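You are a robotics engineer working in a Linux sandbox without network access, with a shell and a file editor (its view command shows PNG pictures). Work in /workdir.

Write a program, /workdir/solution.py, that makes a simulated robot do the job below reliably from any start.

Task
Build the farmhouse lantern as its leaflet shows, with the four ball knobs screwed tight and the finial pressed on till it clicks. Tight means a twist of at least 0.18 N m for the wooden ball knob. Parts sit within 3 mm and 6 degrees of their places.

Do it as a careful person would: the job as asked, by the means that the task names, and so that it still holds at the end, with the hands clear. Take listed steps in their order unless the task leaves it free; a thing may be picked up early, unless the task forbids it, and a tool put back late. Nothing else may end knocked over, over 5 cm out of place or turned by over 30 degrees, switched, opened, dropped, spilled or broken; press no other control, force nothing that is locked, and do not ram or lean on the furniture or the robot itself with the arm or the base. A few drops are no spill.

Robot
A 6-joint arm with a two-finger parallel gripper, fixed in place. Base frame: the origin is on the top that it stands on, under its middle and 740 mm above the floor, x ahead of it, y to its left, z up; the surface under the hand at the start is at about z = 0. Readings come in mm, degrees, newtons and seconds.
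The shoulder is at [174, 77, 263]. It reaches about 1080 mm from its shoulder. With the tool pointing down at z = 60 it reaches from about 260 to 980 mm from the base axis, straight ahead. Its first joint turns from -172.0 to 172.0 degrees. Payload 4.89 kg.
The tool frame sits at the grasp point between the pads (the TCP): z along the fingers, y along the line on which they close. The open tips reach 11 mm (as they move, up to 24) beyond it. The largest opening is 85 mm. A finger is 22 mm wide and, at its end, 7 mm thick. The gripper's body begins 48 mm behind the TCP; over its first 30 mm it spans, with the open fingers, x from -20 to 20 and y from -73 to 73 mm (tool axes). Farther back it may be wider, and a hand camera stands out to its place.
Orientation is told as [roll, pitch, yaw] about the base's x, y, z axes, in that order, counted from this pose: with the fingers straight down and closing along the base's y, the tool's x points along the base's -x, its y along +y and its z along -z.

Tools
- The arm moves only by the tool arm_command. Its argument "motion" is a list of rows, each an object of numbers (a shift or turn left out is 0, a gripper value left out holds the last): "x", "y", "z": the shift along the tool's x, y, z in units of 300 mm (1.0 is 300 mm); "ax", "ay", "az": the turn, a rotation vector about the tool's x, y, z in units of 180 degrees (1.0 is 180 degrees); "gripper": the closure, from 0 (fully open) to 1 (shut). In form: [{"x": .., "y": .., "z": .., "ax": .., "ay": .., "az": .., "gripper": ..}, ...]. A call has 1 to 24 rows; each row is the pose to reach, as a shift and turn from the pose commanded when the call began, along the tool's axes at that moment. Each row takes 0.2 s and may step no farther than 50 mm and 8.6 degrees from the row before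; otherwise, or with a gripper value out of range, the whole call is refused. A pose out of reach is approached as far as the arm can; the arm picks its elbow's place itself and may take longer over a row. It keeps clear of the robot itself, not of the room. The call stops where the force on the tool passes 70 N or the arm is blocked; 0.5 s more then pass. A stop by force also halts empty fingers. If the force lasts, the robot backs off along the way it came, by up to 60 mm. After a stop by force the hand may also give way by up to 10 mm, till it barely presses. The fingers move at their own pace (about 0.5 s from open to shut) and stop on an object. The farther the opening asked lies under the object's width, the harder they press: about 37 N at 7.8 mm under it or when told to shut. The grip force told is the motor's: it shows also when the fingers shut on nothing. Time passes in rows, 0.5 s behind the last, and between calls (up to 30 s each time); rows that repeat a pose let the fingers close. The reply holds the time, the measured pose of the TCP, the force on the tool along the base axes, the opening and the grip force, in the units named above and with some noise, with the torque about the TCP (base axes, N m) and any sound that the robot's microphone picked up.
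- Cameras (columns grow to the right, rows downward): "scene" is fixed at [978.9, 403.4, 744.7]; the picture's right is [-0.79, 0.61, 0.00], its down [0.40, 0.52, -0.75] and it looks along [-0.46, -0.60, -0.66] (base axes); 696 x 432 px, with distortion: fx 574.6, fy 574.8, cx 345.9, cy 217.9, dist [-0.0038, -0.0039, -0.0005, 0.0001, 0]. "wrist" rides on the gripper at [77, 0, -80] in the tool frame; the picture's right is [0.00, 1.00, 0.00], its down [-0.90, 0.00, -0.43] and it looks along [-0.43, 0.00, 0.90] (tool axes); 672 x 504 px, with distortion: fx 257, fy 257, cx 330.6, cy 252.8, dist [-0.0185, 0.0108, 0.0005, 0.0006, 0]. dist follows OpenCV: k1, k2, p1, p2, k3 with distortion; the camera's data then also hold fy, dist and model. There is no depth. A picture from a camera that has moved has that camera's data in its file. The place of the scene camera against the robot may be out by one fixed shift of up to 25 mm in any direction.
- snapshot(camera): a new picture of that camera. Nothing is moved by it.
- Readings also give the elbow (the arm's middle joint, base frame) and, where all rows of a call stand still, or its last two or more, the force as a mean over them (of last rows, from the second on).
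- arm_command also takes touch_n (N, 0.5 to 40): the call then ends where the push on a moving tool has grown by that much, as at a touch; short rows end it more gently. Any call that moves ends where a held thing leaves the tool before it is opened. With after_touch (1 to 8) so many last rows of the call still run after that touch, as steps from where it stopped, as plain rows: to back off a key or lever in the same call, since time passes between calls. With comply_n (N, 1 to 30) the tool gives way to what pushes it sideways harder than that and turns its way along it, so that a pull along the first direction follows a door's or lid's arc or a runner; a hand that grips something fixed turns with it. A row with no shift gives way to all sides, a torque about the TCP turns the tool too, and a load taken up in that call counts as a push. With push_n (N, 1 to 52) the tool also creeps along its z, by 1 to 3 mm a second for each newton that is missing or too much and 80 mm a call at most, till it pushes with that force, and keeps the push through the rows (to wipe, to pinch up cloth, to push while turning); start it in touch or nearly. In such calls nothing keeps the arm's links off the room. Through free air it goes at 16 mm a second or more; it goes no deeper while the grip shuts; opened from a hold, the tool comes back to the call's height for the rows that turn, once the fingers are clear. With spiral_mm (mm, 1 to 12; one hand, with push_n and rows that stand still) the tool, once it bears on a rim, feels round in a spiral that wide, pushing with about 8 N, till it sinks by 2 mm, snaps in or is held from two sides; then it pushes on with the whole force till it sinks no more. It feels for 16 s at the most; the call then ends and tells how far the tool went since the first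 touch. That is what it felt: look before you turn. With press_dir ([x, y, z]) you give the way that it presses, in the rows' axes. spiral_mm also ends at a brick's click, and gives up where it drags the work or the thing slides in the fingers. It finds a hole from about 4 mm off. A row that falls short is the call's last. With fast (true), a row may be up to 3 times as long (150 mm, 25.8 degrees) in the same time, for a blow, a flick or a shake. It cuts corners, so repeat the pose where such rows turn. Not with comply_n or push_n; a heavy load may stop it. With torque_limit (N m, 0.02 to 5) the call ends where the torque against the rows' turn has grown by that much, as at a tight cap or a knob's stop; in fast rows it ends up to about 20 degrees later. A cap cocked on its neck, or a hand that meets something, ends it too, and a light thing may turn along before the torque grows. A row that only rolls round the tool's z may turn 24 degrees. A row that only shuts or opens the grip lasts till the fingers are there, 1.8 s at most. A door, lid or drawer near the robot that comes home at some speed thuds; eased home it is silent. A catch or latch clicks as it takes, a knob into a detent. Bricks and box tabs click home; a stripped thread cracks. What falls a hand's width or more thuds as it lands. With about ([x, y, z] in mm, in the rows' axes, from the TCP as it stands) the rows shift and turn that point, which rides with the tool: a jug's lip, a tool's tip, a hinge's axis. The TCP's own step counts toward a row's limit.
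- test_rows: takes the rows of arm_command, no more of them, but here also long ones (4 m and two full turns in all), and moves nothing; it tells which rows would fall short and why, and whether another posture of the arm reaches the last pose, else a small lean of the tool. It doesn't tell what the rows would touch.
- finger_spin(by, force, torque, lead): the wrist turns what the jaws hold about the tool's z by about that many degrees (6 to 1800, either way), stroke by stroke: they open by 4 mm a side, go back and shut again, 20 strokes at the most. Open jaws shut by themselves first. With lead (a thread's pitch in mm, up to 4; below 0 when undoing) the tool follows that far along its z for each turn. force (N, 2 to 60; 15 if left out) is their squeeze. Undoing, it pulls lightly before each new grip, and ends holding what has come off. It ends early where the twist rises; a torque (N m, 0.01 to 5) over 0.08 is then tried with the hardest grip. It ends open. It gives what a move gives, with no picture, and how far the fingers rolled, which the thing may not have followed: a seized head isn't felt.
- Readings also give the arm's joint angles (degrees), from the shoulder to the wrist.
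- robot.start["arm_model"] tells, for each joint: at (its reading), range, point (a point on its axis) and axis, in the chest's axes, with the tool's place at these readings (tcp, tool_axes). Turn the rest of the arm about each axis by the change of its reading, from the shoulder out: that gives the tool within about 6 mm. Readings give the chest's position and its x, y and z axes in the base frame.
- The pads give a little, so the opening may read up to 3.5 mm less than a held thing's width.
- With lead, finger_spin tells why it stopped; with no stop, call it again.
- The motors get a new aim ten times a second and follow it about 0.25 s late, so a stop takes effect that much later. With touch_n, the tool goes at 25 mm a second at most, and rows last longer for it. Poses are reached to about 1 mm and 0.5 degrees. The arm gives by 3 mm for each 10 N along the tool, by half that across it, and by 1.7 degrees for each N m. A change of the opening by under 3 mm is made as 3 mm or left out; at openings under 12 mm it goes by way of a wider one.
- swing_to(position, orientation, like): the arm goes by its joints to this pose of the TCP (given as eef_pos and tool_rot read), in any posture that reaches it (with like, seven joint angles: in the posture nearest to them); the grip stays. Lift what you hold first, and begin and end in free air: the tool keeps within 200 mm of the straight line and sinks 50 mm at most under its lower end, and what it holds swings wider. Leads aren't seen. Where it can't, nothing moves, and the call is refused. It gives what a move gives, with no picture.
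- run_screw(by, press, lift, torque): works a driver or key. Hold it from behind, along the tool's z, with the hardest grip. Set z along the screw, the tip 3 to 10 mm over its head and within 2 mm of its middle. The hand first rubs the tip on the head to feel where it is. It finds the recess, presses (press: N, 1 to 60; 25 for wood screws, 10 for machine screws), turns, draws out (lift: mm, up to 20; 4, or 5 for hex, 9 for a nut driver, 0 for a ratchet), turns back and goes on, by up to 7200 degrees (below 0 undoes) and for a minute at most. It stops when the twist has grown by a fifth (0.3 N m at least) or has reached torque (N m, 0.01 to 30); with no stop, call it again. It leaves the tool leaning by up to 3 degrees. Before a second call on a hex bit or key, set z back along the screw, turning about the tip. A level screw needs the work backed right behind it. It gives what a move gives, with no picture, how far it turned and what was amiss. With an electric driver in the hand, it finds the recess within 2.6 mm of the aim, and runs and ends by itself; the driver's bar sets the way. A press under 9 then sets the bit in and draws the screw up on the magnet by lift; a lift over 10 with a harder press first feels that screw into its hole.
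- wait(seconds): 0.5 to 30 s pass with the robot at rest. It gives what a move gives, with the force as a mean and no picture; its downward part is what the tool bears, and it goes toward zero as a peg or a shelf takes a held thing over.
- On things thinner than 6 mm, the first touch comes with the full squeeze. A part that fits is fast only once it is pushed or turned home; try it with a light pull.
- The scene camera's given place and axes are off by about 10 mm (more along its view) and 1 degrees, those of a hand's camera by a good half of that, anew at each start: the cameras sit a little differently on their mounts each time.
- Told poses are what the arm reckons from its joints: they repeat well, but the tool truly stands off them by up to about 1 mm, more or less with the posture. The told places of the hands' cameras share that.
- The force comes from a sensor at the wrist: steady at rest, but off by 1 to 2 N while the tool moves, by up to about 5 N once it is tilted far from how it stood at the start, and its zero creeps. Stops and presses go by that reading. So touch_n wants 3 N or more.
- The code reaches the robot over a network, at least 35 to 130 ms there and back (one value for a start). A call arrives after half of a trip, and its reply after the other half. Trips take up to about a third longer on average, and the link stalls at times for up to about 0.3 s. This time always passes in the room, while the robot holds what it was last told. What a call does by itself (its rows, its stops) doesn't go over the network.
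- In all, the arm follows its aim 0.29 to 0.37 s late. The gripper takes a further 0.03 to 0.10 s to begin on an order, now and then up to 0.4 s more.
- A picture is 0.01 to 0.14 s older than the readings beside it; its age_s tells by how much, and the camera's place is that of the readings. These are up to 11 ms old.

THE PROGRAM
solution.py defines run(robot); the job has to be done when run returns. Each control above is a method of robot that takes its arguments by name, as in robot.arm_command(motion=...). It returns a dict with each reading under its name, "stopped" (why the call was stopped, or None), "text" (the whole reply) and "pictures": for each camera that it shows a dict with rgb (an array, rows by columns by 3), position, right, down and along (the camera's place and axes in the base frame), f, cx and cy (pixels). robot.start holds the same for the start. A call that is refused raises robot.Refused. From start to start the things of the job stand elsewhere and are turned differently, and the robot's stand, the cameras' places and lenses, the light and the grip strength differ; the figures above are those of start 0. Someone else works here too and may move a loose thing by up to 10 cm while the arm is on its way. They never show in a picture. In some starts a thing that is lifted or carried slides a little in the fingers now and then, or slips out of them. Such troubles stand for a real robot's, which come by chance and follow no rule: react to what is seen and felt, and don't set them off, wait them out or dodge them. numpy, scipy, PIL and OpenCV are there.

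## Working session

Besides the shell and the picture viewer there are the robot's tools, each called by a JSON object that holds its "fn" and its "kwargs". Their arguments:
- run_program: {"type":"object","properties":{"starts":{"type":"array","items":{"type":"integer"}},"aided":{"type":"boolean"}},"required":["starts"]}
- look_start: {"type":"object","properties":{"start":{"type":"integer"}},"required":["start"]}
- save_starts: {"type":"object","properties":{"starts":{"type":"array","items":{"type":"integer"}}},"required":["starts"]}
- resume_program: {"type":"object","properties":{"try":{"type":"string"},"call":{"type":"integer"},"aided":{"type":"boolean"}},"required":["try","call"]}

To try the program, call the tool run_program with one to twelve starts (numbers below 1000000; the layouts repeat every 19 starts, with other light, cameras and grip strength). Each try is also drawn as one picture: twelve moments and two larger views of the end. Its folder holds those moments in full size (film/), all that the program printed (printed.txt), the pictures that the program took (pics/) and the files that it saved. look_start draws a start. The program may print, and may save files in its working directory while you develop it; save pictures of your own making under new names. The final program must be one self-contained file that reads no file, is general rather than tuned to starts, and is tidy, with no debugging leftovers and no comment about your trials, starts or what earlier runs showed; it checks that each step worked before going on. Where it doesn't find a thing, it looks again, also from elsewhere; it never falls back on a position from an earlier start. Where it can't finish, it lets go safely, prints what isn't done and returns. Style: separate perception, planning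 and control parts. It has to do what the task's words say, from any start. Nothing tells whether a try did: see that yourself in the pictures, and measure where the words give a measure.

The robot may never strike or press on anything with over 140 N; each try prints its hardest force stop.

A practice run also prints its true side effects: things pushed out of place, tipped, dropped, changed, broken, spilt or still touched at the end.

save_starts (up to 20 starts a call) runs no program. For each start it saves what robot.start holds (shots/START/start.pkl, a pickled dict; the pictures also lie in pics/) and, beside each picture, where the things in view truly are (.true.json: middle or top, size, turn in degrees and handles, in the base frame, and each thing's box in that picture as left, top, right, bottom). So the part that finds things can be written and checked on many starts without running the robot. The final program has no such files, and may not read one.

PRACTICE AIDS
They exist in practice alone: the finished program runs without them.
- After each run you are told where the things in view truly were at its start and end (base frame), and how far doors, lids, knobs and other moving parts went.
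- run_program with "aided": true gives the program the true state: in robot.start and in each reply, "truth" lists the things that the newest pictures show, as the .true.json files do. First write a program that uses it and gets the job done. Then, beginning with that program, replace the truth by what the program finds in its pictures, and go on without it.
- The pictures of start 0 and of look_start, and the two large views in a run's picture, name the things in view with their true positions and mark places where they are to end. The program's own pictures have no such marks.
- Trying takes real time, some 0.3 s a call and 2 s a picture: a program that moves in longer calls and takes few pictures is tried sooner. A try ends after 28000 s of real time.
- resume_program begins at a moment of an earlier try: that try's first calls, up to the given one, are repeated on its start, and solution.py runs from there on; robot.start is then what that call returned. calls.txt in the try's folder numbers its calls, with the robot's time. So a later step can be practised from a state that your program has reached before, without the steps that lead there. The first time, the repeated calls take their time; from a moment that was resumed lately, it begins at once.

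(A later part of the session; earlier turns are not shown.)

{"fn": "run_program", "kwargs": {"starts": [116,117,118,119,120,121,122,123,124,125]}}

```text
start 116: the program ran to its end; ended at 1538 s after 639 calls; force stops 0; side effects: none; picture: runs/048_start116/film.png
truly, at the start (base frame, mm): slate lantern base middle [418.0, -205.0, 98.0], turned -70.0 degrees; candle cup middle [467.0, -437.0, 20.0], turned -4.0 degrees; flameless candle middle [436.0, -359.0, 51.0], turned 79.0 degrees; lantern rail middle [245.0, -170.0, 16.0], turned -178.0 degrees; lantern rail middle [647.0, -148.0, 16.0], turned 42.0 degrees; lantern rail middle [245.0, -227.0, 16.0], turned -179.0 degrees; lantern rail middle [615.0, -227.0, 16.0], turned 177.0 degrees; white spindle middle [314.0, -403.0, 49.0], turned 13.0 degrees; white spindle middle [680.0, -420.0, 49.0], turned -152.0 degrees; white spindle middle [237.0, -456.0, 49.0], turned 154.0 degrees; white spindle middle [588.0, -455.0, 49.0], turned -20.0 degrees; lantern rail middle [245.0, -284.0, 16.0], turned -180.0 degrees; lantern rail middle [615.0, -284.0, 16.0], turned 176.0 degrees; lantern rail middle [245.0, -341.0, 16.0], turned 179.0 degrees; lantern rail middle [615.0, -341.0, 16.0], turned 175.0 degrees; lantern roof middle [27.0, -400.0, 37.0], turned 83.0 degrees
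truly, at the end (base frame, mm): slate lantern base middle [418.0, -204.0, 98.0], turned -70.0 degrees; candle cup middle [418.0, -204.0, 42.0], turned 1.0 degrees; flameless candle middle [418.0, -204.0, 85.0], turned 99.0 degrees; lantern rail middle [465.0, -186.0, 52.0], turned 110.0 degrees; white spindle middle [354.0, -174.0, 99.0], turned -147.0 degrees; white spindle middle [448.0, -140.0, 99.0], turned 159.0 degrees; white spindle middle [481.0, -235.0, 99.0], turned -15.0 degrees; lantern rail middle [401.0, -157.0, 38.0], turned -160.0 degrees; lantern rail middle [435.0, -251.0, 38.0], turned -160.0 degrees; lantern rail middle [371.0, -221.0, 52.0], turned -70.0 degrees; lantern rail middle [465.0, -187.0, 146.0], turned 110.0 degrees; lantern roof middle [418.0, -204.0, 195.0], turned 110.0 degrees; wooden ball knob middle [354.0, -174.0, 190.0], turned 159.0 degrees; wooden ball knob middle [448.0, -140.0, 190.0], turned 17.0 degrees; wooden ball knob middle [388.0, -268.0, 190.0], turned 34.0 degrees; wooden ball knob middle [482.0, -234.0, 190.0], turned -13.0 degrees
The lantern is built.

start 117: the program ran to its end; ended at 1530 s after 659 calls; force stops 0; side effects: none; picture: runs/048_start117/film.png
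truly, at the start (base frame, mm): slate lantern base middle [456.0, -186.0, 98.0], turned -93.0 degrees; candle cup middle [495.0, -402.0, 20.0], turned -73.0 degrees; flameless candle middle [384.0, -410.0, 51.0], turned -180.0 degrees; lantern rail middle [613.0, -228.0, 16.0], turned -93.0 degrees; lantern rail middle [263.0, -195.0, 16.0], turned -143.0 degrees; lantern rail middle [602.0, -34.0, 7.0], turned 176.0 degrees; white spindle middle [319.0, -417.0, 49.0], turned 8.0 degrees; white spindle middle [603.0, -395.0, 49.0], turned 69.0 degrees; white spindle middle [137.0, -299.0, 49.0], turned 129.0 degrees; white spindle middle [632.0, -461.0, 49.0], turned -17.0 degrees; lantern rail middle [244.0, -284.0, 16.0], turned -180.0 degrees; lantern rail middle [418.0, -316.0, 16.0], turned 11.0 degrees; lantern rail middle [244.0, -341.0, 16.0], turned 179.0 degrees; lantern rail middle [689.0, -374.0, 16.0], turned -85.0 degrees; lantern roof middle [52.0, -421.0, 37.0], turned -157.0 degrees; wooden ball knob middle [667.0, -195.0, 24.0], turned -99.0 degrees
truly, at the end (base frame, mm): slate lantern base middle [455.0, -186.0, 98.0], turned -94.0 degrees; candle cup middle [455.0, -186.0, 42.0], turned -77.0 degrees; flameless candle middle [455.0, -187.0, 85.0], turned -169.0 degrees; lantern rail middle [505.0, -189.0, 160.0], turned 86.0 degrees; lantern rail middle [405.0, -182.0, 38.0], turned -94.0 degrees; lantern rail middle [451.0, -236.0, 146.0], turned 176.0 degrees; lantern rail middle [458.0, -136.0, 146.0], turned 176.0 degrees; white spindle middle [409.0, -133.0, 99.0], turned 4.0 degrees; white spindle middle [502.0, -239.0, 99.0], turned 124.0 degrees; white spindle middle [508.0, -140.0, 99.0], turned -18.0 degrees; lantern rail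 middle [505.0, -189.0, 38.0], turned -94.0 degrees; lantern rail middle [459.0, -136.0, 52.0], turned 176.0 degrees; lantern rail middle [451.0, -236.0, 52.0], turned -3.0 degrees; lantern roof middle [455.0, -186.0, 195.0], turned 176.0 degrees; wooden ball knob middle [408.0, -132.0, 190.0], turned -161.0 degrees; wooden ball knob middle [502.0, -239.0, 190.0], turned -167.0 degrees
Trouble with part 5: the rail is not firmly on its seat.
Trouble with part 10: the spindle is not firmly on its seat.
The lantern is built.

start 118: the program ran to its end; ended at 1713 s after 684 calls; force stops 0; side effects: none; picture: runs/048_start118/film.png
truly, at the start (base frame, mm): slate lantern base middle [437.0, -246.0, 98.0], turned -180.0 degrees; candle cup middle [482.0, -401.0, 20.0], turned -180.0 degrees; flameless candle middle [392.0, -401.0, 51.0], turned -180.0 degrees; lantern rail middle [286.0, -122.0, 16.0], turned 39.0 degrees; lantern rail middle [756.0, -172.0, 16.0], turned -3.0 degrees; lantern rail middle [274.0, -216.0, 16.0], turned 5.0 degrees; lantern rail middle [622.0, -217.0, 16.0], turned 177.0 degrees; white spindle middle [322.0, -435.0, 49.0], turned -54.0 degrees; white spindle middle [552.0, -442.0, 49.0], turned -51.0 degrees; white spindle middle [228.0, -455.0, 49.0], turned 74.0 degrees; white spindle middle [653.0, -450.0, 49.0], turned 111.0 degrees; lantern rail middle [97.0, -318.0, 16.0], turned -16.0 degrees; lantern rail middle [622.0, -274.0, 16.0], turned 176.0 degrees; lantern rail middle [247.0, -371.0, 16.0], turned 177.0 degrees; lantern rail middle [662.0, -357.0, 16.0], turned -137.0 degrees; lantern roof middle [84.0, -439.0, 37.0], turned 90.0 degrees
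truly, at the end (base frame, mm): slate lantern base middle [435.0, -245.0, 98.0], turned -180.0 degrees; candle cup middle [435.0, -245.0, 42.0], turned -179.0 degrees; flameless candle middle [435.0, -245.0, 85.0], turned -179.0 degrees; lantern rail middle [436.0, -295.0, 160.0], turned 0.0 degrees; lantern rail middle [485.0, -246.0, 52.0], turned -90.0 degrees; lantern rail middle [435.0, -195.0, 38.0], turned 1.0 degrees; lantern rail middle [486.0, -245.0, 146.0], turned 91.0 degrees; white spindle middle [384.0, -196.0, 99.0], turned -54.0 degrees; white spindle middle [486.0, -294.0, 99.0], turned -51.0 degrees; white spindle middle [485.0, -194.0, 99.0], turned 75.0 degrees; lantern rail middle [435.0, -195.0, 160.0], turned 1.0 degrees; lantern rail middle [386.0, -245.0, 146.0], turned 91.0 degrees; lantern rail middle [436.0, -295.0, 38.0], turned 180.0 degrees; lantern rail middle [386.0, -246.0, 52.0], turned -89.0 degrees; lantern roof middle [435.0, -244.0, 195.0], turned 90.0 degrees; wooden ball knob middle [386.0, -296.0, 190.0], turned -78.0 degrees
Trouble with part 19: the knob was missed.
The lantern is built.

start 119: the program ran to its end; ended at 1450 s after 605 calls; force stops 0; side effects: none; picture: runs/048_start119/film.png
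truly, at the start (base frame, mm): slate lantern base middle [430.0, -255.0, 98.0], turned -180.0 degrees; candle cup middle [686.0, -432.0, 20.0], turned -88.0 degrees; flameless candle middle [407.0, -425.0, 51.0], turned 149.0 degrees; lantern rail middle [262.0, -117.0, 13.0], turned 18.0 degrees; lantern rail middle [593.0, -52.0, 7.0], turned -85.0 degrees; lantern rail middle [245.0, -227.0, 16.0], turned -179.0 degrees; lantern rail middle [713.0, -49.0, 7.0], turned 36.0 degrees; white spindle middle [291.0, -401.0, 49.0], turned 5.0 degrees; white spindle middle [528.0, -402.0, 49.0], turned 164.0 degrees; white spindle middle [226.0, -330.0, 49.0], turned -55.0 degrees; white spindle middle [589.0, -460.0, 49.0], turned 86.0 degrees; lantern rail middle [245.0, -284.0, 16.0], turned -180.0 degrees; lantern rail middle [615.0, -284.0, 16.0], turned 176.0 degrees; lantern rail middle [170.0, -388.0, 16.0], turned -87.0 degrees; lantern rail middle [615.0, -341.0, 16.0], turned 175.0 degrees; lantern roof middle [-12.0, -360.0, 36.0], turned 113.0 degrees
truly, at the end (base frame, mm): slate lantern base middle [429.0, -254.0, 98.0], turned -180.0 degrees; candle cup middle [429.0, -254.0, 42.0], turned -88.0 degrees; flameless candle middle [429.0, -254.0, 85.0], turned 119.0 degrees; lantern rail middle [430.0, -304.0, 160.0], turned 0.0 degrees; lantern rail middle [378.0, -255.0, 52.0], turned -90.0 degrees; lantern rail middle [429.0, -205.0, 160.0], turned 180.0 degrees; lantern rail middle [430.0, -305.0, 38.0], turned 0.0 degrees; white spindle middle [378.0, -204.0, 99.0], turned 6.0 degrees; white spindle middle [479.0, -204.0, 99.0], turned -54.0 degrees; white spindle middle [479.0, -304.0, 99.0], turned 87.0 degrees; lantern rail middle [379.0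, -255.0, 146.0], turned 90.0 degrees; lantern rail middle [479.0, -254.0, 146.0], turned 90.0 degrees; lantern rail middle [478.0, -254.0, 52.0], turned -90.0 degrees; lantern rail middle [429.0, -204.0, 38.0], turned -180.0 degrees; lantern roof middle [429.0, -254.0, 195.0], turned 90.0 degrees; wooden ball knob middle [379.0, -205.0, 190.0], turned 180.0 degrees
The lantern is built.

start 120: the program ran to its end; ended at 1548 s after 612 calls; force stops 0; side effects: none; picture: runs/048_start120/film.png
truly, at the start (base frame, mm): slate lantern base middle [494.0, -127.0, 96.0], turned -9.0 degrees; candle cup middle [524.0, -409.0, 20.0], turned -180.0 degrees; flameless candle middle [439.0, -452.0, 51.0], turned 83.0 degrees; lantern rail middle [356.0, -133.0, 16.0], turned -84.0 degrees; lantern rail middle [664.0, -169.0, 16.0], turned 178.0 degrees; lantern rail middle [294.0, -227.0, 16.0], turned -179.0 degrees; lantern rail middle [684.0, -70.0, 7.0], turned -4.0 degrees; white spindle middle [438.0, -372.0, 49.0], turned 178.0 degrees; white spindle middle [740.0, -436.0, 49.0], turned 57.0 degrees; white spindle middle [261.0, -464.0, 49.0], turned -71.0 degrees; white spindle middle [607.0, -407.0, 49.0], turned 89.0 degrees; lantern rail middle [294.0, -284.0, 16.0], turned -180.0 degrees; lantern rail middle [622.0, -262.0, 16.0], turned -168.0 degrees; lantern rail middle [308.0, -372.0, 16.0], turned -88.0 degrees; lantern rail middle [664.0, -340.0, 16.0], turned 175.0 degrees; lantern roof middle [109.0, -385.0, 37.0], turned 87.0 degrees
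truly, at the end (base frame, mm): slate lantern base middle [495.0, -114.0, 95.0], turned -9.0 degrees; candle cup middle [495.0, -118.0, 39.0], turned -160.0 degrees; flameless candle middle [495.0, -114.0, 82.0], turned 88.0 degrees; lantern rail middle [445.0, -110.0, 34.0], turned -99.0 degrees; lantern rail middle [544.0, -126.0, 36.0], turned -99.0 degrees; lantern rail middle [502.0, -69.0, 45.0], turned 171.0 degrees; lantern rail middle [544.0, -116.0, 157.0], turned 81.0 degrees; white spindle middle [453.0, -56.0, 91.0], turned -177.0 degrees; white spindle middle [552.0, -72.0, 93.0], turned 62.0 degrees; white spindle middle [536.0, -171.0, 100.0], turned -66.0 degrees; lantern rail middle [488.0, -166.0, 53.0], turned 171.0 degrees; lantern rail middle [503.0, -60.0, 139.0], turned -9.0 degrees; lantern rail middle [486.0, -158.0, 147.0], turned 171.0 degrees; lantern roof middle [494.0, -105.0, 191.0], turned 81.0 degrees; wooden ball knob middle [552.0, -65.0, 183.0], turned 46.0 degrees; wooden ball knob middle [536.0, -164.0, 191.0], turned -163.0 degrees
Trouble with part 16: the knob is not firmly on its seat.
The lantern is built.

start 121: the program ran to its end; ended at 1569 s after 688 calls; force stops 0; side effects: none; picture: runs/048_start121/film.png
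truly, at the start (base frame, mm): slate lantern base middle [419.0, -163.0, 97.0], turned -175.0 degrees; candle cup middle [475.0, -410.0, 20.0], turned 180.0 degrees; flameless candle middle [596.0, -277.0, 51.0], turned 102.0 degrees; lantern rail middle [245.0, -170.0, 16.0], turned -178.0 degrees; lantern rail middle [609.0, -91.0, 13.0], turned 105.0 degrees; lantern rail middle [245.0, -227.0, 16.0], turned -179.0 degrees; lantern rail middle [720.0, -206.0, 16.0], turned -174.0 degrees; white spindle middle [362.0, -283.0, 49.0], turned 36.0 degrees; white spindle middle [557.0, -468.0, 49.0], turned -93.0 degrees; white spindle middle [179.0, -385.0, 49.0], turned 86.0 degrees; white spindle middle [580.0, -389.0, 49.0], turned -74.0 degrees; lantern rail middle [250.0, -276.0, 16.0], turned -10.0 degrees; lantern rail middle [436.0, -333.0, 16.0], turned -6.0 degrees; lantern rail middle [245.0, -341.0, 16.0], turned 179.0 degrees; lantern rail middle [615.0, -341.0, 16.0], turned 175.0 degrees; lantern roof middle [56.0, -348.0, 37.0], turned -147.0 degrees
truly, at the end (base frame, mm): slate lantern base middle [418.0, -160.0, 97.0], turned -176.0 degrees; candle cup middle [418.0, -161.0, 41.0], turned -176.0 degrees; flameless candle middle [418.0, -159.0, 84.0], turned 106.0 degrees; lantern rail middle [422.0, -208.0, 160.0], turned -176.0 degrees; lantern rail middle [468.0, -157.0, 51.0], turned 95.0 degrees; lantern rail middle [414.0, -109.0, 157.0], turned -176.0 degrees; lantern rail middle [369.0, -164.0, 51.0], turned -85.0 degrees; white spindle middle [464.0, -106.0, 96.0], turned 40.0 degrees; white spindle middle [471.0, -206.0, 99.0], turned -89.0 degrees; white spindle middle [365.0, -114.0, 97.0], turned -69.0 degrees; lantern rail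 middle [468.0, -155.0, 145.0], turned -86.0 degrees; lantern rail middle [414.0, -112.0, 36.0], turned 4.0 degrees; lantern rail middle [423.0, -211.0, 38.0], turned -176.0 degrees; lantern roof middle [418.0, -157.0, 194.0], turned -176.0 degrees; wooden ball knob middle [472.0, -204.0, 190.0], turned 102.0 degrees; wooden ball knob middle [365.0, -112.0, 187.0], turned -68.0 degrees
Trouble with part 6: the rail slipped out of the fingers.
Trouble with part 15: the roof slipped out of the fingers.
The lantern is built.

start 122: the program ran to its end; ended at 1627 s after 711 calls; force stops 0; side effects: none; picture: runs/048_start122/film.png
truly, at the start (base frame, mm): slate lantern base middle [433.0, -116.0, 95.0], turned -74.0 degrees; candle cup middle [474.0, -410.0, 20.0], turned -180.0 degrees; flameless candle middle [381.0, -431.0, 51.0], turned 51.0 degrees; lantern rail middle [251.0, -132.0, 16.0], turned 77.0 degrees; lantern rail middle [763.0, -146.0, 16.0], turned 107.0 degrees; lantern rail middle [244.0, -227.0, 16.0], turned -179.0 degrees; lantern rail middle [693.0, -143.0, 16.0], turned -97.0 degrees; white spindle middle [313.0, -400.0, 49.0], turned -98.0 degrees; white spindle middle [472.0, -283.0, 49.0], turned -175.0 degrees; white spindle middle [229.0, -395.0, 49.0], turned -151.0 degrees; white spindle middle [353.0, -307.0, 49.0], turned 123.0 degrees; lantern rail middle [244.0, -284.0, 16.0], turned -180.0 degrees; lantern rail middle [614.0, -284.0, 16.0], turned 176.0 degrees; lantern rail middle [244.0, -341.0, 16.0], turned 179.0 degrees; lantern rail middle [614.0, -341.0, 16.0], turned 175.0 degrees; lantern roof middle [22.0, -363.0, 37.0], turned -4.0 degrees
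truly, at the end (base frame, mm): slate lantern base middle [432.0, -114.0, 95.0], turned -75.0 degrees; candle cup middle [432.0, -117.0, 39.0], turned 150.0 degrees; flameless candle middle [432.0, -113.0, 82.0], turned 23.0 degrees; lantern rail middle [444.0, -156.0, 160.0], turned 15.0 degrees; lantern rail middle [481.0, -104.0, 48.0], turned 105.0 degrees; lantern rail middle [418.0, -60.0, 153.0], turned -165.0 degrees; lantern rail middle [384.0, -129.0, 50.0], turned -75.0 degrees; white spindle middle [370.0, -78.0, 93.0], turned -174.0 degrees; white spindle middle [492.0, -149.0, 99.0], turned -152.0 degrees; white spindle middle [467.0, -52.0, 91.0], turned 123.0 degrees; lantern rail middle [444.0, -166.0, 39.0], turned -165.0 degrees; lantern rail middle [419.0, -69.0, 31.0], turned -165.0 degrees; lantern rail middle [480.0, -97.0, 142.0], turned 105.0 degrees; lantern roof middle [432.0, -105.0, 191.0], turned 15.0 degrees; wooden ball knob middle [371.0, -71.0, 184.0], turned 81.0 degrees; wooden ball knob middle [467.0, -46.0, 182.0], turned -103.0 degrees
Trouble with part 20: the finial is no longer where it was.
Trouble with part 20: the finial is no longer where it was.
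The lantern is built.

start 123: the program ran to its end; ended at 1547 s after 611 calls; force stops 0; side effects: none; picture: runs/048_start123/film.png
truly, at the start (base frame, mm): slate lantern base middle [430.0, -255.0, 98.0], turned 180.0 degrees; candle cup middle [475.0, -410.0, 20.0], turned -180.0 degrees; flameless candle middle [398.0, -420.0, 51.0], turned 20.0 degrees; lantern rail middle [245.0, -170.0, 16.0], turned -178.0 degrees; lantern rail middle [723.0, -45.0, 7.0], turned -4.0 degrees; lantern rail middle [245.0, -227.0, 16.0], turned -179.0 degrees; lantern rail middle [615.0, -227.0, 16.0], turned 177.0 degrees; white spindle middle [278.0, -455.0, 49.0], turned -42.0 degrees; white spindle middle [565.0, -420.0, 49.0], turned 180.0 degrees; white spindle middle [106.0, -448.0, 49.0], turned 67.0 degrees; white spindle middle [683.0, -417.0, 49.0], turned -143.0 degrees; lantern rail middle [245.0, -284.0, 16.0], turned 180.0 degrees; lantern rail middle [615.0, -284.0, 16.0], turned 176.0 degrees; lantern rail middle [202.0, -333.0, 16.0], turned -9.0 degrees; lantern rail middle [615.0, -341.0, 16.0], turned 175.0 degrees; lantern roof middle [-9.0, -362.0, 36.0], turned -12.0 degrees
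truly, at the end (base frame, mm): slate lantern base middle [429.0, -255.0, 98.0], turned 180.0 degrees; candle cup middle [429.0, -255.0, 42.0], turned -150.0 degrees; flameless candle middle [429.0, -256.0, 85.0], turned 35.0 degrees; lantern rail middle [480.0, -255.0, 52.0], turned -90.0 degrees; lantern rail middle [480.0, -255.0, 146.0], turned -90.0 degrees; lantern rail middle [429.0, -205.0, 160.0], turned 180.0 degrees; white spindle middle [479.0, -205.0, 99.0], turned -43.0 degrees; white spindle middle [379.0, -204.0, 99.0], turned 180.0 degrees; white spindle middle [479.0, -305.0, 99.0], turned 67.0 degrees; lantern rail middle [429.0, -305.0, 38.0], turned 180.0 degrees; lantern rail middle [379.0, -254.0, 146.0], turned 90.0 degrees; lantern rail middle [380.0, -255.0, 52.0], turned -90.0 degrees; lantern rail middle [430.0, -205.0, 38.0], turned -180.0 degrees; lantern roof middle [429.0, -254.0, 195.0], turned 0.0 degrees; wooden ball knob middle [479.0, -305.0, 190.0], turned 33.0 degrees; wooden ball knob middle [479.0, -205.0, 190.0], turned 29.0 degrees
The lantern is built.

start 124: the program ran to its end; ended at 1473 s after 611 calls; force stops 0; side effects: none; picture: runs/048_start124/film.png
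truly, at the start (base frame, mm): slate lantern base middle [429.0, -254.0, 98.0], turned -180.0 degrees; candle cup middle [457.0, -381.0, 20.0], turned 12.0 degrees; flameless candle middle [384.0, -409.0, 51.0], turned -180.0 degrees; lantern rail middle [318.0, -105.0, 13.0], turned 136.0 degrees; lantern rail middle [594.0, -160.0, 16.0], turned 4.0 degrees; lantern rail middle [244.0, -227.0, 16.0], turned -179.0 degrees; lantern rail middle [614.0, -226.0, 16.0], turned 177.0 degrees; white spindle middle [276.0, -451.0, 49.0], turned -9.0 degrees; white spindle middle [545.0, -389.0, 49.0], turned -151.0 degrees; white spindle middle [198.0, -428.0, 49.0], turned 155.0 degrees; white spindle middle [599.0, -459.0, 49.0], turned 14.0 degrees; lantern rail middle [244.0, -284.0, 16.0], turned -180.0 degrees; lantern rail middle [614.0, -283.0, 16.0], turned 176.0 degrees; lantern rail middle [244.0, -341.0, 16.0], turned 179.0 degrees; lantern rail middle [649.0, -375.0, 16.0], turned -146.0 degrees; lantern roof middle [51.0, -356.0, 37.0], turned -50.0 degrees
truly, at the end (base frame, mm): slate lantern base middle [429.0, -255.0, 98.0], turned -180.0 degrees; candle cup middle [429.0, -255.0, 42.0], turned 27.0 degrees; flameless candle middle [429.0, -256.0, 85.0], turned -165.0 degrees; lantern rail middle [430.0, -305.0, 160.0], turned -180.0 degrees; lantern rail middle [428.0, -205.0, 160.0], turned 0.0 degrees; lantern rail middle [479.0, -255.0, 52.0], turned -90.0 degrees; lantern rail middle [479.0, -255.0, 146.0], turned 90.0 degrees; white spindle middle [378.0, -206.0, 99.0], turned -9.0 degrees; white spindle middle [478.0, -205.0, 99.0], turned -150.0 degrees; white spindle middle [479.0, -305.0, 99.0], turned 14.0 degrees; lantern rail middle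 [429.0, -205.0, 38.0], turned 180.0 degrees; lantern rail middle [379.0, -255.0, 146.0], turned 90.0 degrees; lantern rail middle [429.0, -305.0, 38.0], turned -180.0 degrees; lantern rail middle [378.0, -255.0, 52.0], turned -90.0 degrees; lantern roof middle [429.0, -255.0, 195.0], turned -90.0 degrees; wooden ball knob middle [479.0, -305.0, 190.0], turned -113.0 degrees
The lantern is built.

start 125: the program ran to its end; ended at 1925 s after 847 calls; force stops 0; side effects: none; picture: runs/048_start125/film.png
truly, at the start (base frame, mm): slate lantern base middle [381.0, -251.0, 98.0], turned -179.0 degrees; candle cup middle [454.0, -445.0, 20.0], turned 95.0 degrees; flameless candle middle [318.0, -421.0, 51.0], turned 137.0 degrees; lantern rail middle [269.0, -83.0, 12.0], turned 128.0 degrees; lantern rail middle [543.0, -177.0, 16.0], turned 24.0 degrees; lantern rail middle [174.0, -118.0, 15.0], turned -91.0 degrees; lantern rail middle [723.0, -139.0, 16.0], turned -107.0 degrees; white spindle middle [449.0, -360.0, 49.0], turned 165.0 degrees; white spindle middle [393.0, -402.0, 49.0], turned -76.0 degrees; white spindle middle [100.0, -515.0, 12.0], turned -1.0 degrees; white spindle middle [584.0, -412.0, 49.0], turned -179.0 degrees; lantern rail middle [197.0, -283.0, 16.0], turned -179.0 degrees; lantern rail middle [567.0, -277.0, 16.0], turned 177.0 degrees; lantern rail middle [198.0, -464.0, 16.0], turned -179.0 degrees; lantern rail middle [568.0, -334.0, 16.0], turned 176.0 degrees; lantern roof middle [44.0, -330.0, 37.0], turned -178.0 degrees
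truly, at the end (base frame, mm): slate lantern base middle [380.0, -250.0, 98.0], turned -179.0 degrees; candle cup middle [380.0, -250.0, 42.0], turned 95.0 degrees; flameless candle middle [381.0, -251.0, 85.0], turned 101.0 degrees; lantern rail middle [379.0, -201.0, 160.0], turned -179.0 degrees; lantern rail middle [380.0, -300.0, 38.0], turned 1.0 degrees; lantern rail middle [381.0, -300.0, 160.0], turned -179.0 degrees; lantern rail middle [331.0, -251.0, 52.0], turned -89.0 degrees; white spindle middle [330.0, -202.0, 99.0], turned 165.0 degrees; white spindle middle [430.0, -300.0, 99.0], turned -10.0 degrees; white spindle middle [430.0, -199.0, 99.0], turned -178.0 degrees; lantern rail middle [379.0, -200.0, 38.0], turned -179.0 degrees; lantern rail middle [430.0, -250.0, 52.0], turned 91.0 degrees; lantern rail middle [430.0, -250.0, 146.0], turned -90.0 degrees; lantern rail middle [330.0, -251.0, 146.0], turned 91.0 degrees; lantern roof middle [381.0, -250.0, 195.0], turned -179.0 degrees; wooden ball knob middle [429.0, -199.0, 190.0], turned -114.0 degrees
Trouble with part 2: the candle is no longer where it was.
The lantern is built.
```

```bash
cd /workdir && ls && wc -l src/*.py && cat dev/build.py
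```

```text
dev
pics
runs
shots
sol_022_dev.py
sol_final_A.py
solution.py
src
src_bak10
src_bak11
src_bak12
src_bak6
src_bak7
src_bak8
src_bak9
start0
v
   118 src/00_head.py
    38 src/10_shapes.py
   201 src/11_solids.py
   118 src/12_kit.py
   158 src/20_camera.py
   113 src/21_fit.py
   361 src/22_search.py
    64 src/23_fixtures.py
   225 src/30_room.py
   349 src/31_plans.py
    98 src/40_arm.py
   514 src/50_job.py
  2357 total
import glob,sys,re
src=''.join(open(f).read() for f in sorted(glob.glob('/workdir/src/*.py')))
if 'final' in sys.argv: src=''.join(l for l in src.splitlines(True) if not l.rstrip().endswith('#D'))
else: src+=open('/workdir/dev/debug.py').read()+''.join(open(f).read() if f.endswith('.py') else 'RESUME = (%r, %d)\n'%('/workdir/runs/'+f.split(':')[0],int(f.split(':')[1])) for f in sys.argv[1:])
compile(src,'solution.py','exec'); open('/workdir/solution.py','w').write(src); print(len(src.splitlines()),'lines')
```

```bash
cd /workdir && diff -r src src_bak12 && echo same; ls runs | tail -15; cat dev/tr.sh
```

```text
same
046_start11
047_start11
047_start14
047_start17
047_start5
048_start116
048_start117
048_start118
048_start119
048_start120
048_start121
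048_start122
048_start123
048_start124
048_start125
#!/bin/bash
for d in runs/$1_*; do echo "== ${d:5} $(grep -c 'leant' $d/log.txt) leant, $(grep -c 'fall short' $d/log.txt) short; $(tail -n 3 $d/printed.txt | head -3 | tr '\n' ' ' | cut -c1-100)"; grep -E "TROUBLE|nudge|\] tow |=====|Traceback" $d/log.txt | awk '/=====/{s=$3" "$4; next} {print "  "s": "$0}' | cut -c1-${2:-130}; done
```

```bash
cd /workdir && python dev/build.py final && cp solution.py sol_final_B.py && wc solution.py && grep -nE "trace|sketch|show\(|checkpoint|resume|open\(|pickle|truth|#D|debug" solution.py | head; python -m pyflakes solution.py 2>&1 | head; sed -n 1,330p solution.py
```

```text
2328 lines
  2328  14375 119609 solution.py
python3.13: No module named pyflakes
"""Builds the farmhouse lantern as its leaflet shows.

The file has five parts: geometry, the kit's shapes, perception, planning and control; the job itself comes last.
Lengths are in mm, angles in degrees, forces in newtons.
"""
import contextlib
import copy
import functools
import itertools
import re
from dataclasses import dataclass, replace

import cv2
import numpy as np
from numpy.linalg import inv
from scipy import ndimage
from scipy.optimize import least_squares
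from scipy.spatial import ConvexHull, cKDTree
from scipy.spatial.transform import Rotation


class Trouble(Exception):
    """A step did not go as planned."""


class Slipped(Trouble):
    """The held part has left the fingers."""


class Blocked(Trouble):
    """The arm did not get to its goal."""


class OutOfReach(Trouble):
    """The robot can't take a planned pose; it has not moved."""


# ======================================================================================================================
# Geometry: poses are 4 x 4 matrices
# ======================================================================================================================

EX, EY, EZ = np.eye(3)
FINGERS_DOWN = np.diag([-1.0, 1.0, -1.0])


def unit(v):
    v = np.asarray(v, float)
    return v / np.maximum(np.linalg.norm(v, axis=-1, keepdims=True), 1e-9)


def spin(axis, degrees=1.0):
    return cv2.Rodrigues(np.radians(np.asarray(axis, float) * degrees))[0]


def turn_of(rot):
    return Rotation.from_matrix(rot[:3, :3]).as_rotvec(degrees=True)


def pose(place=(0, 0, 0), rot=None):
    out = np.eye(4)
    out[:3, 3] = place
    if rot is not None:
        out[:3, :3] = rot
    return out


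def about(pivot, rot):
    return pose(pivot - rot @ pivot, rot)


def apply(frame, points):
    return np.asarray(points, float) @ frame[:3, :3].T + frame[:3, 3]


def shifted(frame, by):
    return pose(frame[:3, 3] + by, frame[:3, :3])


def nudged(frame, step):
    """The frame shifted by step[:3] and turned about its origin by step[3:]."""
    return pose(frame[:3, 3] + step[:3], spin(step[3:]) @ frame[:3, :3])


def angle_between(a, b):
    return float(np.degrees(np.arccos(np.clip(unit(a) @ unit(b), -1, 1))))


def align(a, b):
    """The least rotation that takes direction a to direction b."""
    axis = np.cross(a, b)
    if np.linalg.norm(axis) < 1e-9:
        axis = np.cross(a, EX if abs(unit(a)[0]) < 0.9 else EY)
    return spin(unit(axis), angle_between(a, b))


def heading(v):
    return float(np.degrees(np.arctan2(v[1], v[0])))


def level(degrees):
    return spin(EZ, degrees)[:, 0]


def wrap(degrees):
    return (degrees + 180.0) % 360.0 - 180.0


def hand_down(yaw, lean=0.0):
    """The hand's attitude with the camera looking towards yaw; a positive lean points the fingers back from there."""
    return spin(EZ, yaw) @ spin(EY, lean) @ FINGERS_DOWN


def hand_yaw(frame):
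    return heading(frame[:3, 1]) - 90.0


def box_corners(low, high):
    return np.array(list(itertools.product(*zip(low, high))), float)


# ======================================================================================================================
# Shapes of the hand and of the kit
# ======================================================================================================================

CAMERA_PLACE = (77.0, 0.0, -80.0)
FULL_OPENING = 85.3


def tip_reach(opening):
    """How far the finger tips stand out beyond the TCP."""
    return np.sqrt(57.0 ** 2 - (opening / 2 - 4.5) ** 2) - 32.0


def finger_blocks(opening):
    """Corner points of convex blocks that hold the fingers and the palm, in the tool's frame."""
    inner, tip = opening / 2, tip_reach(opening)
    knuckle = np.interp(opening, [0, 25, 85], [-68, -72, -95])
    outlines = [(11.5, [(inner, tip), (inner + 8, tip), (inner + 12, tip - 8), (inner + 13, tip - 39), (inner, tip - 39)]),
                (15.0, [(inner, tip - 38), (inner + 14, tip - 37), (inner + 33, tip - 47), (inner + 30, tip - 58),
                        (inner, tip - 58)]),
                (20.0, [(inner, tip - 55), (inner + 14, tip - 50), (20, -90), (5, -85)]),
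                (15.0, [(inner + 16, tip - 50), (inner + 33, tip - 47), (71, knuckle), (50, knuckle)])]
    blocks = [np.array([(x, side * y, z) for y, z in outline for x in (-half, half)])
              for half, outline in outlines for side in (-1, 1)]
    blocks.append(np.vstack([box_corners((-16, -20, -48), (16, 20, -56)), box_corners((-21, -42, -75), (21, 42, -95))]))
    return blocks


@functools.lru_cache(maxsize=None)
def hand_hulls(opening):
    """The whole hand as convex hulls: their corners, and the planes of each."""
    body = [(39 * np.cos(angle), 39 * np.sin(angle), z) for angle in np.radians(range(0, 360, 30)) for z in (-95, -170)]
    blocks = finger_blocks(opening) + [np.array(body), box_corners((-57, -19, -131), (-30, 19, -82)),
                                       np.vstack([box_corners((63, -23, -121), (100, 23, -82)),
                                                  box_corners((30, -23, -135), (38, 23, -120))])]
    return np.vstack(blocks), [np.unique(ConvexHull(block).equations.round(4), axis=0) for block in blocks]


class Lathe:
    """A turned solid about an upright axis; its profile (radius, height) runs from the foot's middle to the top's."""

    def __init__(self, profile, at=(0.0, 0.0), spacing=2.0):
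        self.profile = np.array(profile, float)
        self.at = np.array([*at, 0.0])
        self.spacing = spacing
        self.runs = np.diff(self.profile, axis=0)
        self.normals = unit(self.runs)[:, ::-1] * (1, -1)

    def distance(self, points):
        local = points - self.at
        flat = np.stack([np.hypot(local[..., 0], local[..., 1]), local[..., 2]], -1)[..., None, :] - self.profile[:-1]
        share = np.clip((flat * self.runs).sum(-1) / (self.runs ** 2).sum(-1), 0, 1)
        gap = np.linalg.norm(flat - share[..., None] * self.runs, axis=-1).min(-1)
        rise = flat[..., 1] / np.where(self.runs[:, 1] == 0, 1e-9, self.runs[:, 1])
        crossings = ((rise >= 0) & (rise < 1) & (flat[..., 0] < rise * self.runs[:, 0])).sum(-1)
        return np.where(crossings % 2 == 1, -gap, gap)

    def surface(self, spacing):
        rings = [start + run * share for start, run in zip(self.profile, self.runs)
                 for share in np.arange(0, 1, spacing / np.linalg.norm(run))]
        return self.at + [(radius * np.cos(angle), radius * np.sin(angle), height) for radius, height in rings
                          for angle in np.linspace(0, 2 * np.pi, int(6.3 * radius / spacing) + 2)[1:]]

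    def edges(self, eye):
        """Points and tangents of the outline and the sharp rims, as seen from the eye."""
        eye = eye - self.at
        reach, bearing = np.hypot(*eye[:2]), np.arctan2(eye[1], eye[0])
        points, tangents = [], []
        for start, run, normal in zip(self.profile, self.runs, self.normals):
            cosine = (start[0] - normal[1] / normal[0] * (eye[2] - start[1])) / reach if abs(normal[0]) > 0.1 else 2.0
            if abs(cosine) < 0.98:
                count = int(np.clip(np.linalg.norm(run) / self.spacing, 1, 30))
                line = start + run * ((np.arange(count) + 0.5) / count)[:, None]
                for angle in bearing + np.arccos(cosine) * np.array([-1, 1]):
                    plane = np.array([[np.cos(angle), np.sin(angle), 0], EZ])
                    points.append(line @ plane)
                    tangents.append(np.tile(unit(run) @ plane, (count, 1)))
        for (radius, height), below, above in zip(self.profile[1:], self.normals, self.normals[1:]):
            if below[0] * above[1] - below[1] * above[0] <= 0 or radius < 1:
                continue
            angles = np.linspace(0, 2 * np.pi, int(np.clip(6.3 * radius / self.spacing, 12, 48)), endpoint=False)
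            out = np.c_[np.cos(angles), np.sin(angles), 0 * angles]
            facing = [n[0] * (out @ eye - radius) + n[1] * (eye[2] - height) > 0 for n in (below, above)]
            shown = facing[0] | facing[1] if below @ above < 0.4 else facing[0] ^ facing[1]
            points.append((radius * out + height * EZ)[shown])
            tangents.append(np.cross(EZ, out)[shown])
        return np.vstack(points) + self.at, np.vstack(tangents)


class Block:
    """A box, or a box that narrows upwards."""

    def __init__(self, foot, low, high, top=None, spacing=4.0):
        signs = np.array([(1, 1), (-1, 1), (-1, -1), (1, -1)]) / 2
        self.corners = np.vstack([np.c_[signs * foot, [low] * 4], np.c_[signs * (top or foot), [high] * 4]])
        faces = [(3, 2, 1, 0), (4, 5, 6, 7)] + [(k, (k + 1) % 4, 4 + (k + 1) % 4, 4 + k) for k in range(4)]
        self.faces = corners = self.corners[np.array(faces)]
        self.normals = unit(np.cross(corners[:, 1] - corners[:, 0], corners[:, 2] - corners[:, 1]))
        self.offsets = (self.normals * corners[:, 0]).sum(1)
        points, tangents, sides = [], [], []
        for (i, first), (j, second) in itertools.combinations(enumerate(faces), 2):
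            shared = sorted(set(first) & set(second))
            if len(shared) == 2:
                a, b = self.corners[shared]
                count = max(int(np.linalg.norm(b - a) / spacing), 1)
                points += list(a + (b - a) * ((np.arange(count) + 0.5) / count)[:, None])
                tangents += [unit(b - a)] * count
                sides += [(i, j)] * count
        self.points, self.tangents, self.sides = np.array(points), np.array(tangents), np.array(sides)

    def distance(self, points):
        beyond = points @ self.normals.T - self.offsets
        return np.linalg.norm(np.maximum(beyond, 0), axis=-1) + np.minimum(beyond.max(-1), 0)

    def surface(self, spacing):
        def count(a, b):
            return int(np.linalg.norm(b - a) / spacing) + 2

        return np.vstack([np.linspace(*np.linspace((a, d), (b, c), count(a, b), axis=1), count(a, d)).reshape(-1, 3)
                          for a, b, c, d in self.faces])

    def edges(self, eye):
        shown = (self.normals @ eye > self.offsets)[self.sides].any(1)
        return self.points[shown], self.tangents[shown]


class Bore:
    """The mouth of a hole in a level face that looks up (+1) or down (-1)."""

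    def __init__(self, place, radius, facing):
        angles = np.linspace(0, 2 * np.pi, 20, endpoint=False)
        out = np.c_[np.cos(angles), np.sin(angles), 0 * angles]
        self.place, self.facing = np.array(place, float), facing
        self.points, self.tangents = self.place + radius * out, np.cross(EZ, out)

    def edges(self, eye):
        count = len(self.points) if unit(eye - self.place)[2] * self.facing > 0.25 else 0
        return self.points[:count], self.tangents[:count]


def likeness(tones, tone):
    return np.nan_to_num(np.exp(-0.5 * (((tones - tone) / (0.35, 0.07, 0.07)) ** 2).sum(-1)))


@dataclass(eq=False)
class Shape:
    name: str
    solids: list
    bores: list
    height: float
    radius: float
    tone: tuple               # as View.tones gives it
    contrast: float = 0.04    # an edge of this strength counts half

    def surface(self):
        return np.vstack([solid.surface(4.0) for solid in self.solids])

    def resembles(self, tones):
        return likeness(tones, self.tone)

    def distance(self, points):
        return np.min([solid.distance(points) for solid in self.solids], axis=0)

    def edges(self, eye):
        points, tangents = zip(*(piece.edges(eye) for piece in self.solids + self.bores))
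        return np.vstack(points), np.vstack(tangents)


class Assembly(Shape):
    """Parts that are joined, taken as one shape."""

    def __init__(self, parts):
        self.surface = np.vstack([part.surface for part in parts])
        super().__init__("assembly", parts, [], self.surface[:, 2].max(), parts[0].shape.radius, parts[0].shape.tone)

    def resembles(self, tones):
        return 1.0

    def distance(self, points):
        return np.min([part.distance(points, 1.0) for part in self.solids], axis=0)

    def edges(self, eye):
        return tuple(array[::1 + len(self.solids) // 5] for array in super().edges(eye))


@dataclass(eq=False)
class Part:
    """A shape at a pose; the shape's origin is the middle of its foot."""
    shape: Shape
    pose: np.ndarray
    score: float = 0.0

    @property
    def axis(self):
        return self.pose[:3, 2]

    @property
    def middle(self):
        return self.at(self.shape.height / 2)

    @property
    def tilt(self):
        return angle_between(self.axis, EZ)

    @property
    def surface(self):
        return apply(self.pose, self.shape.surface)

    def at(self, height, x=0.0, y=0.0):
```

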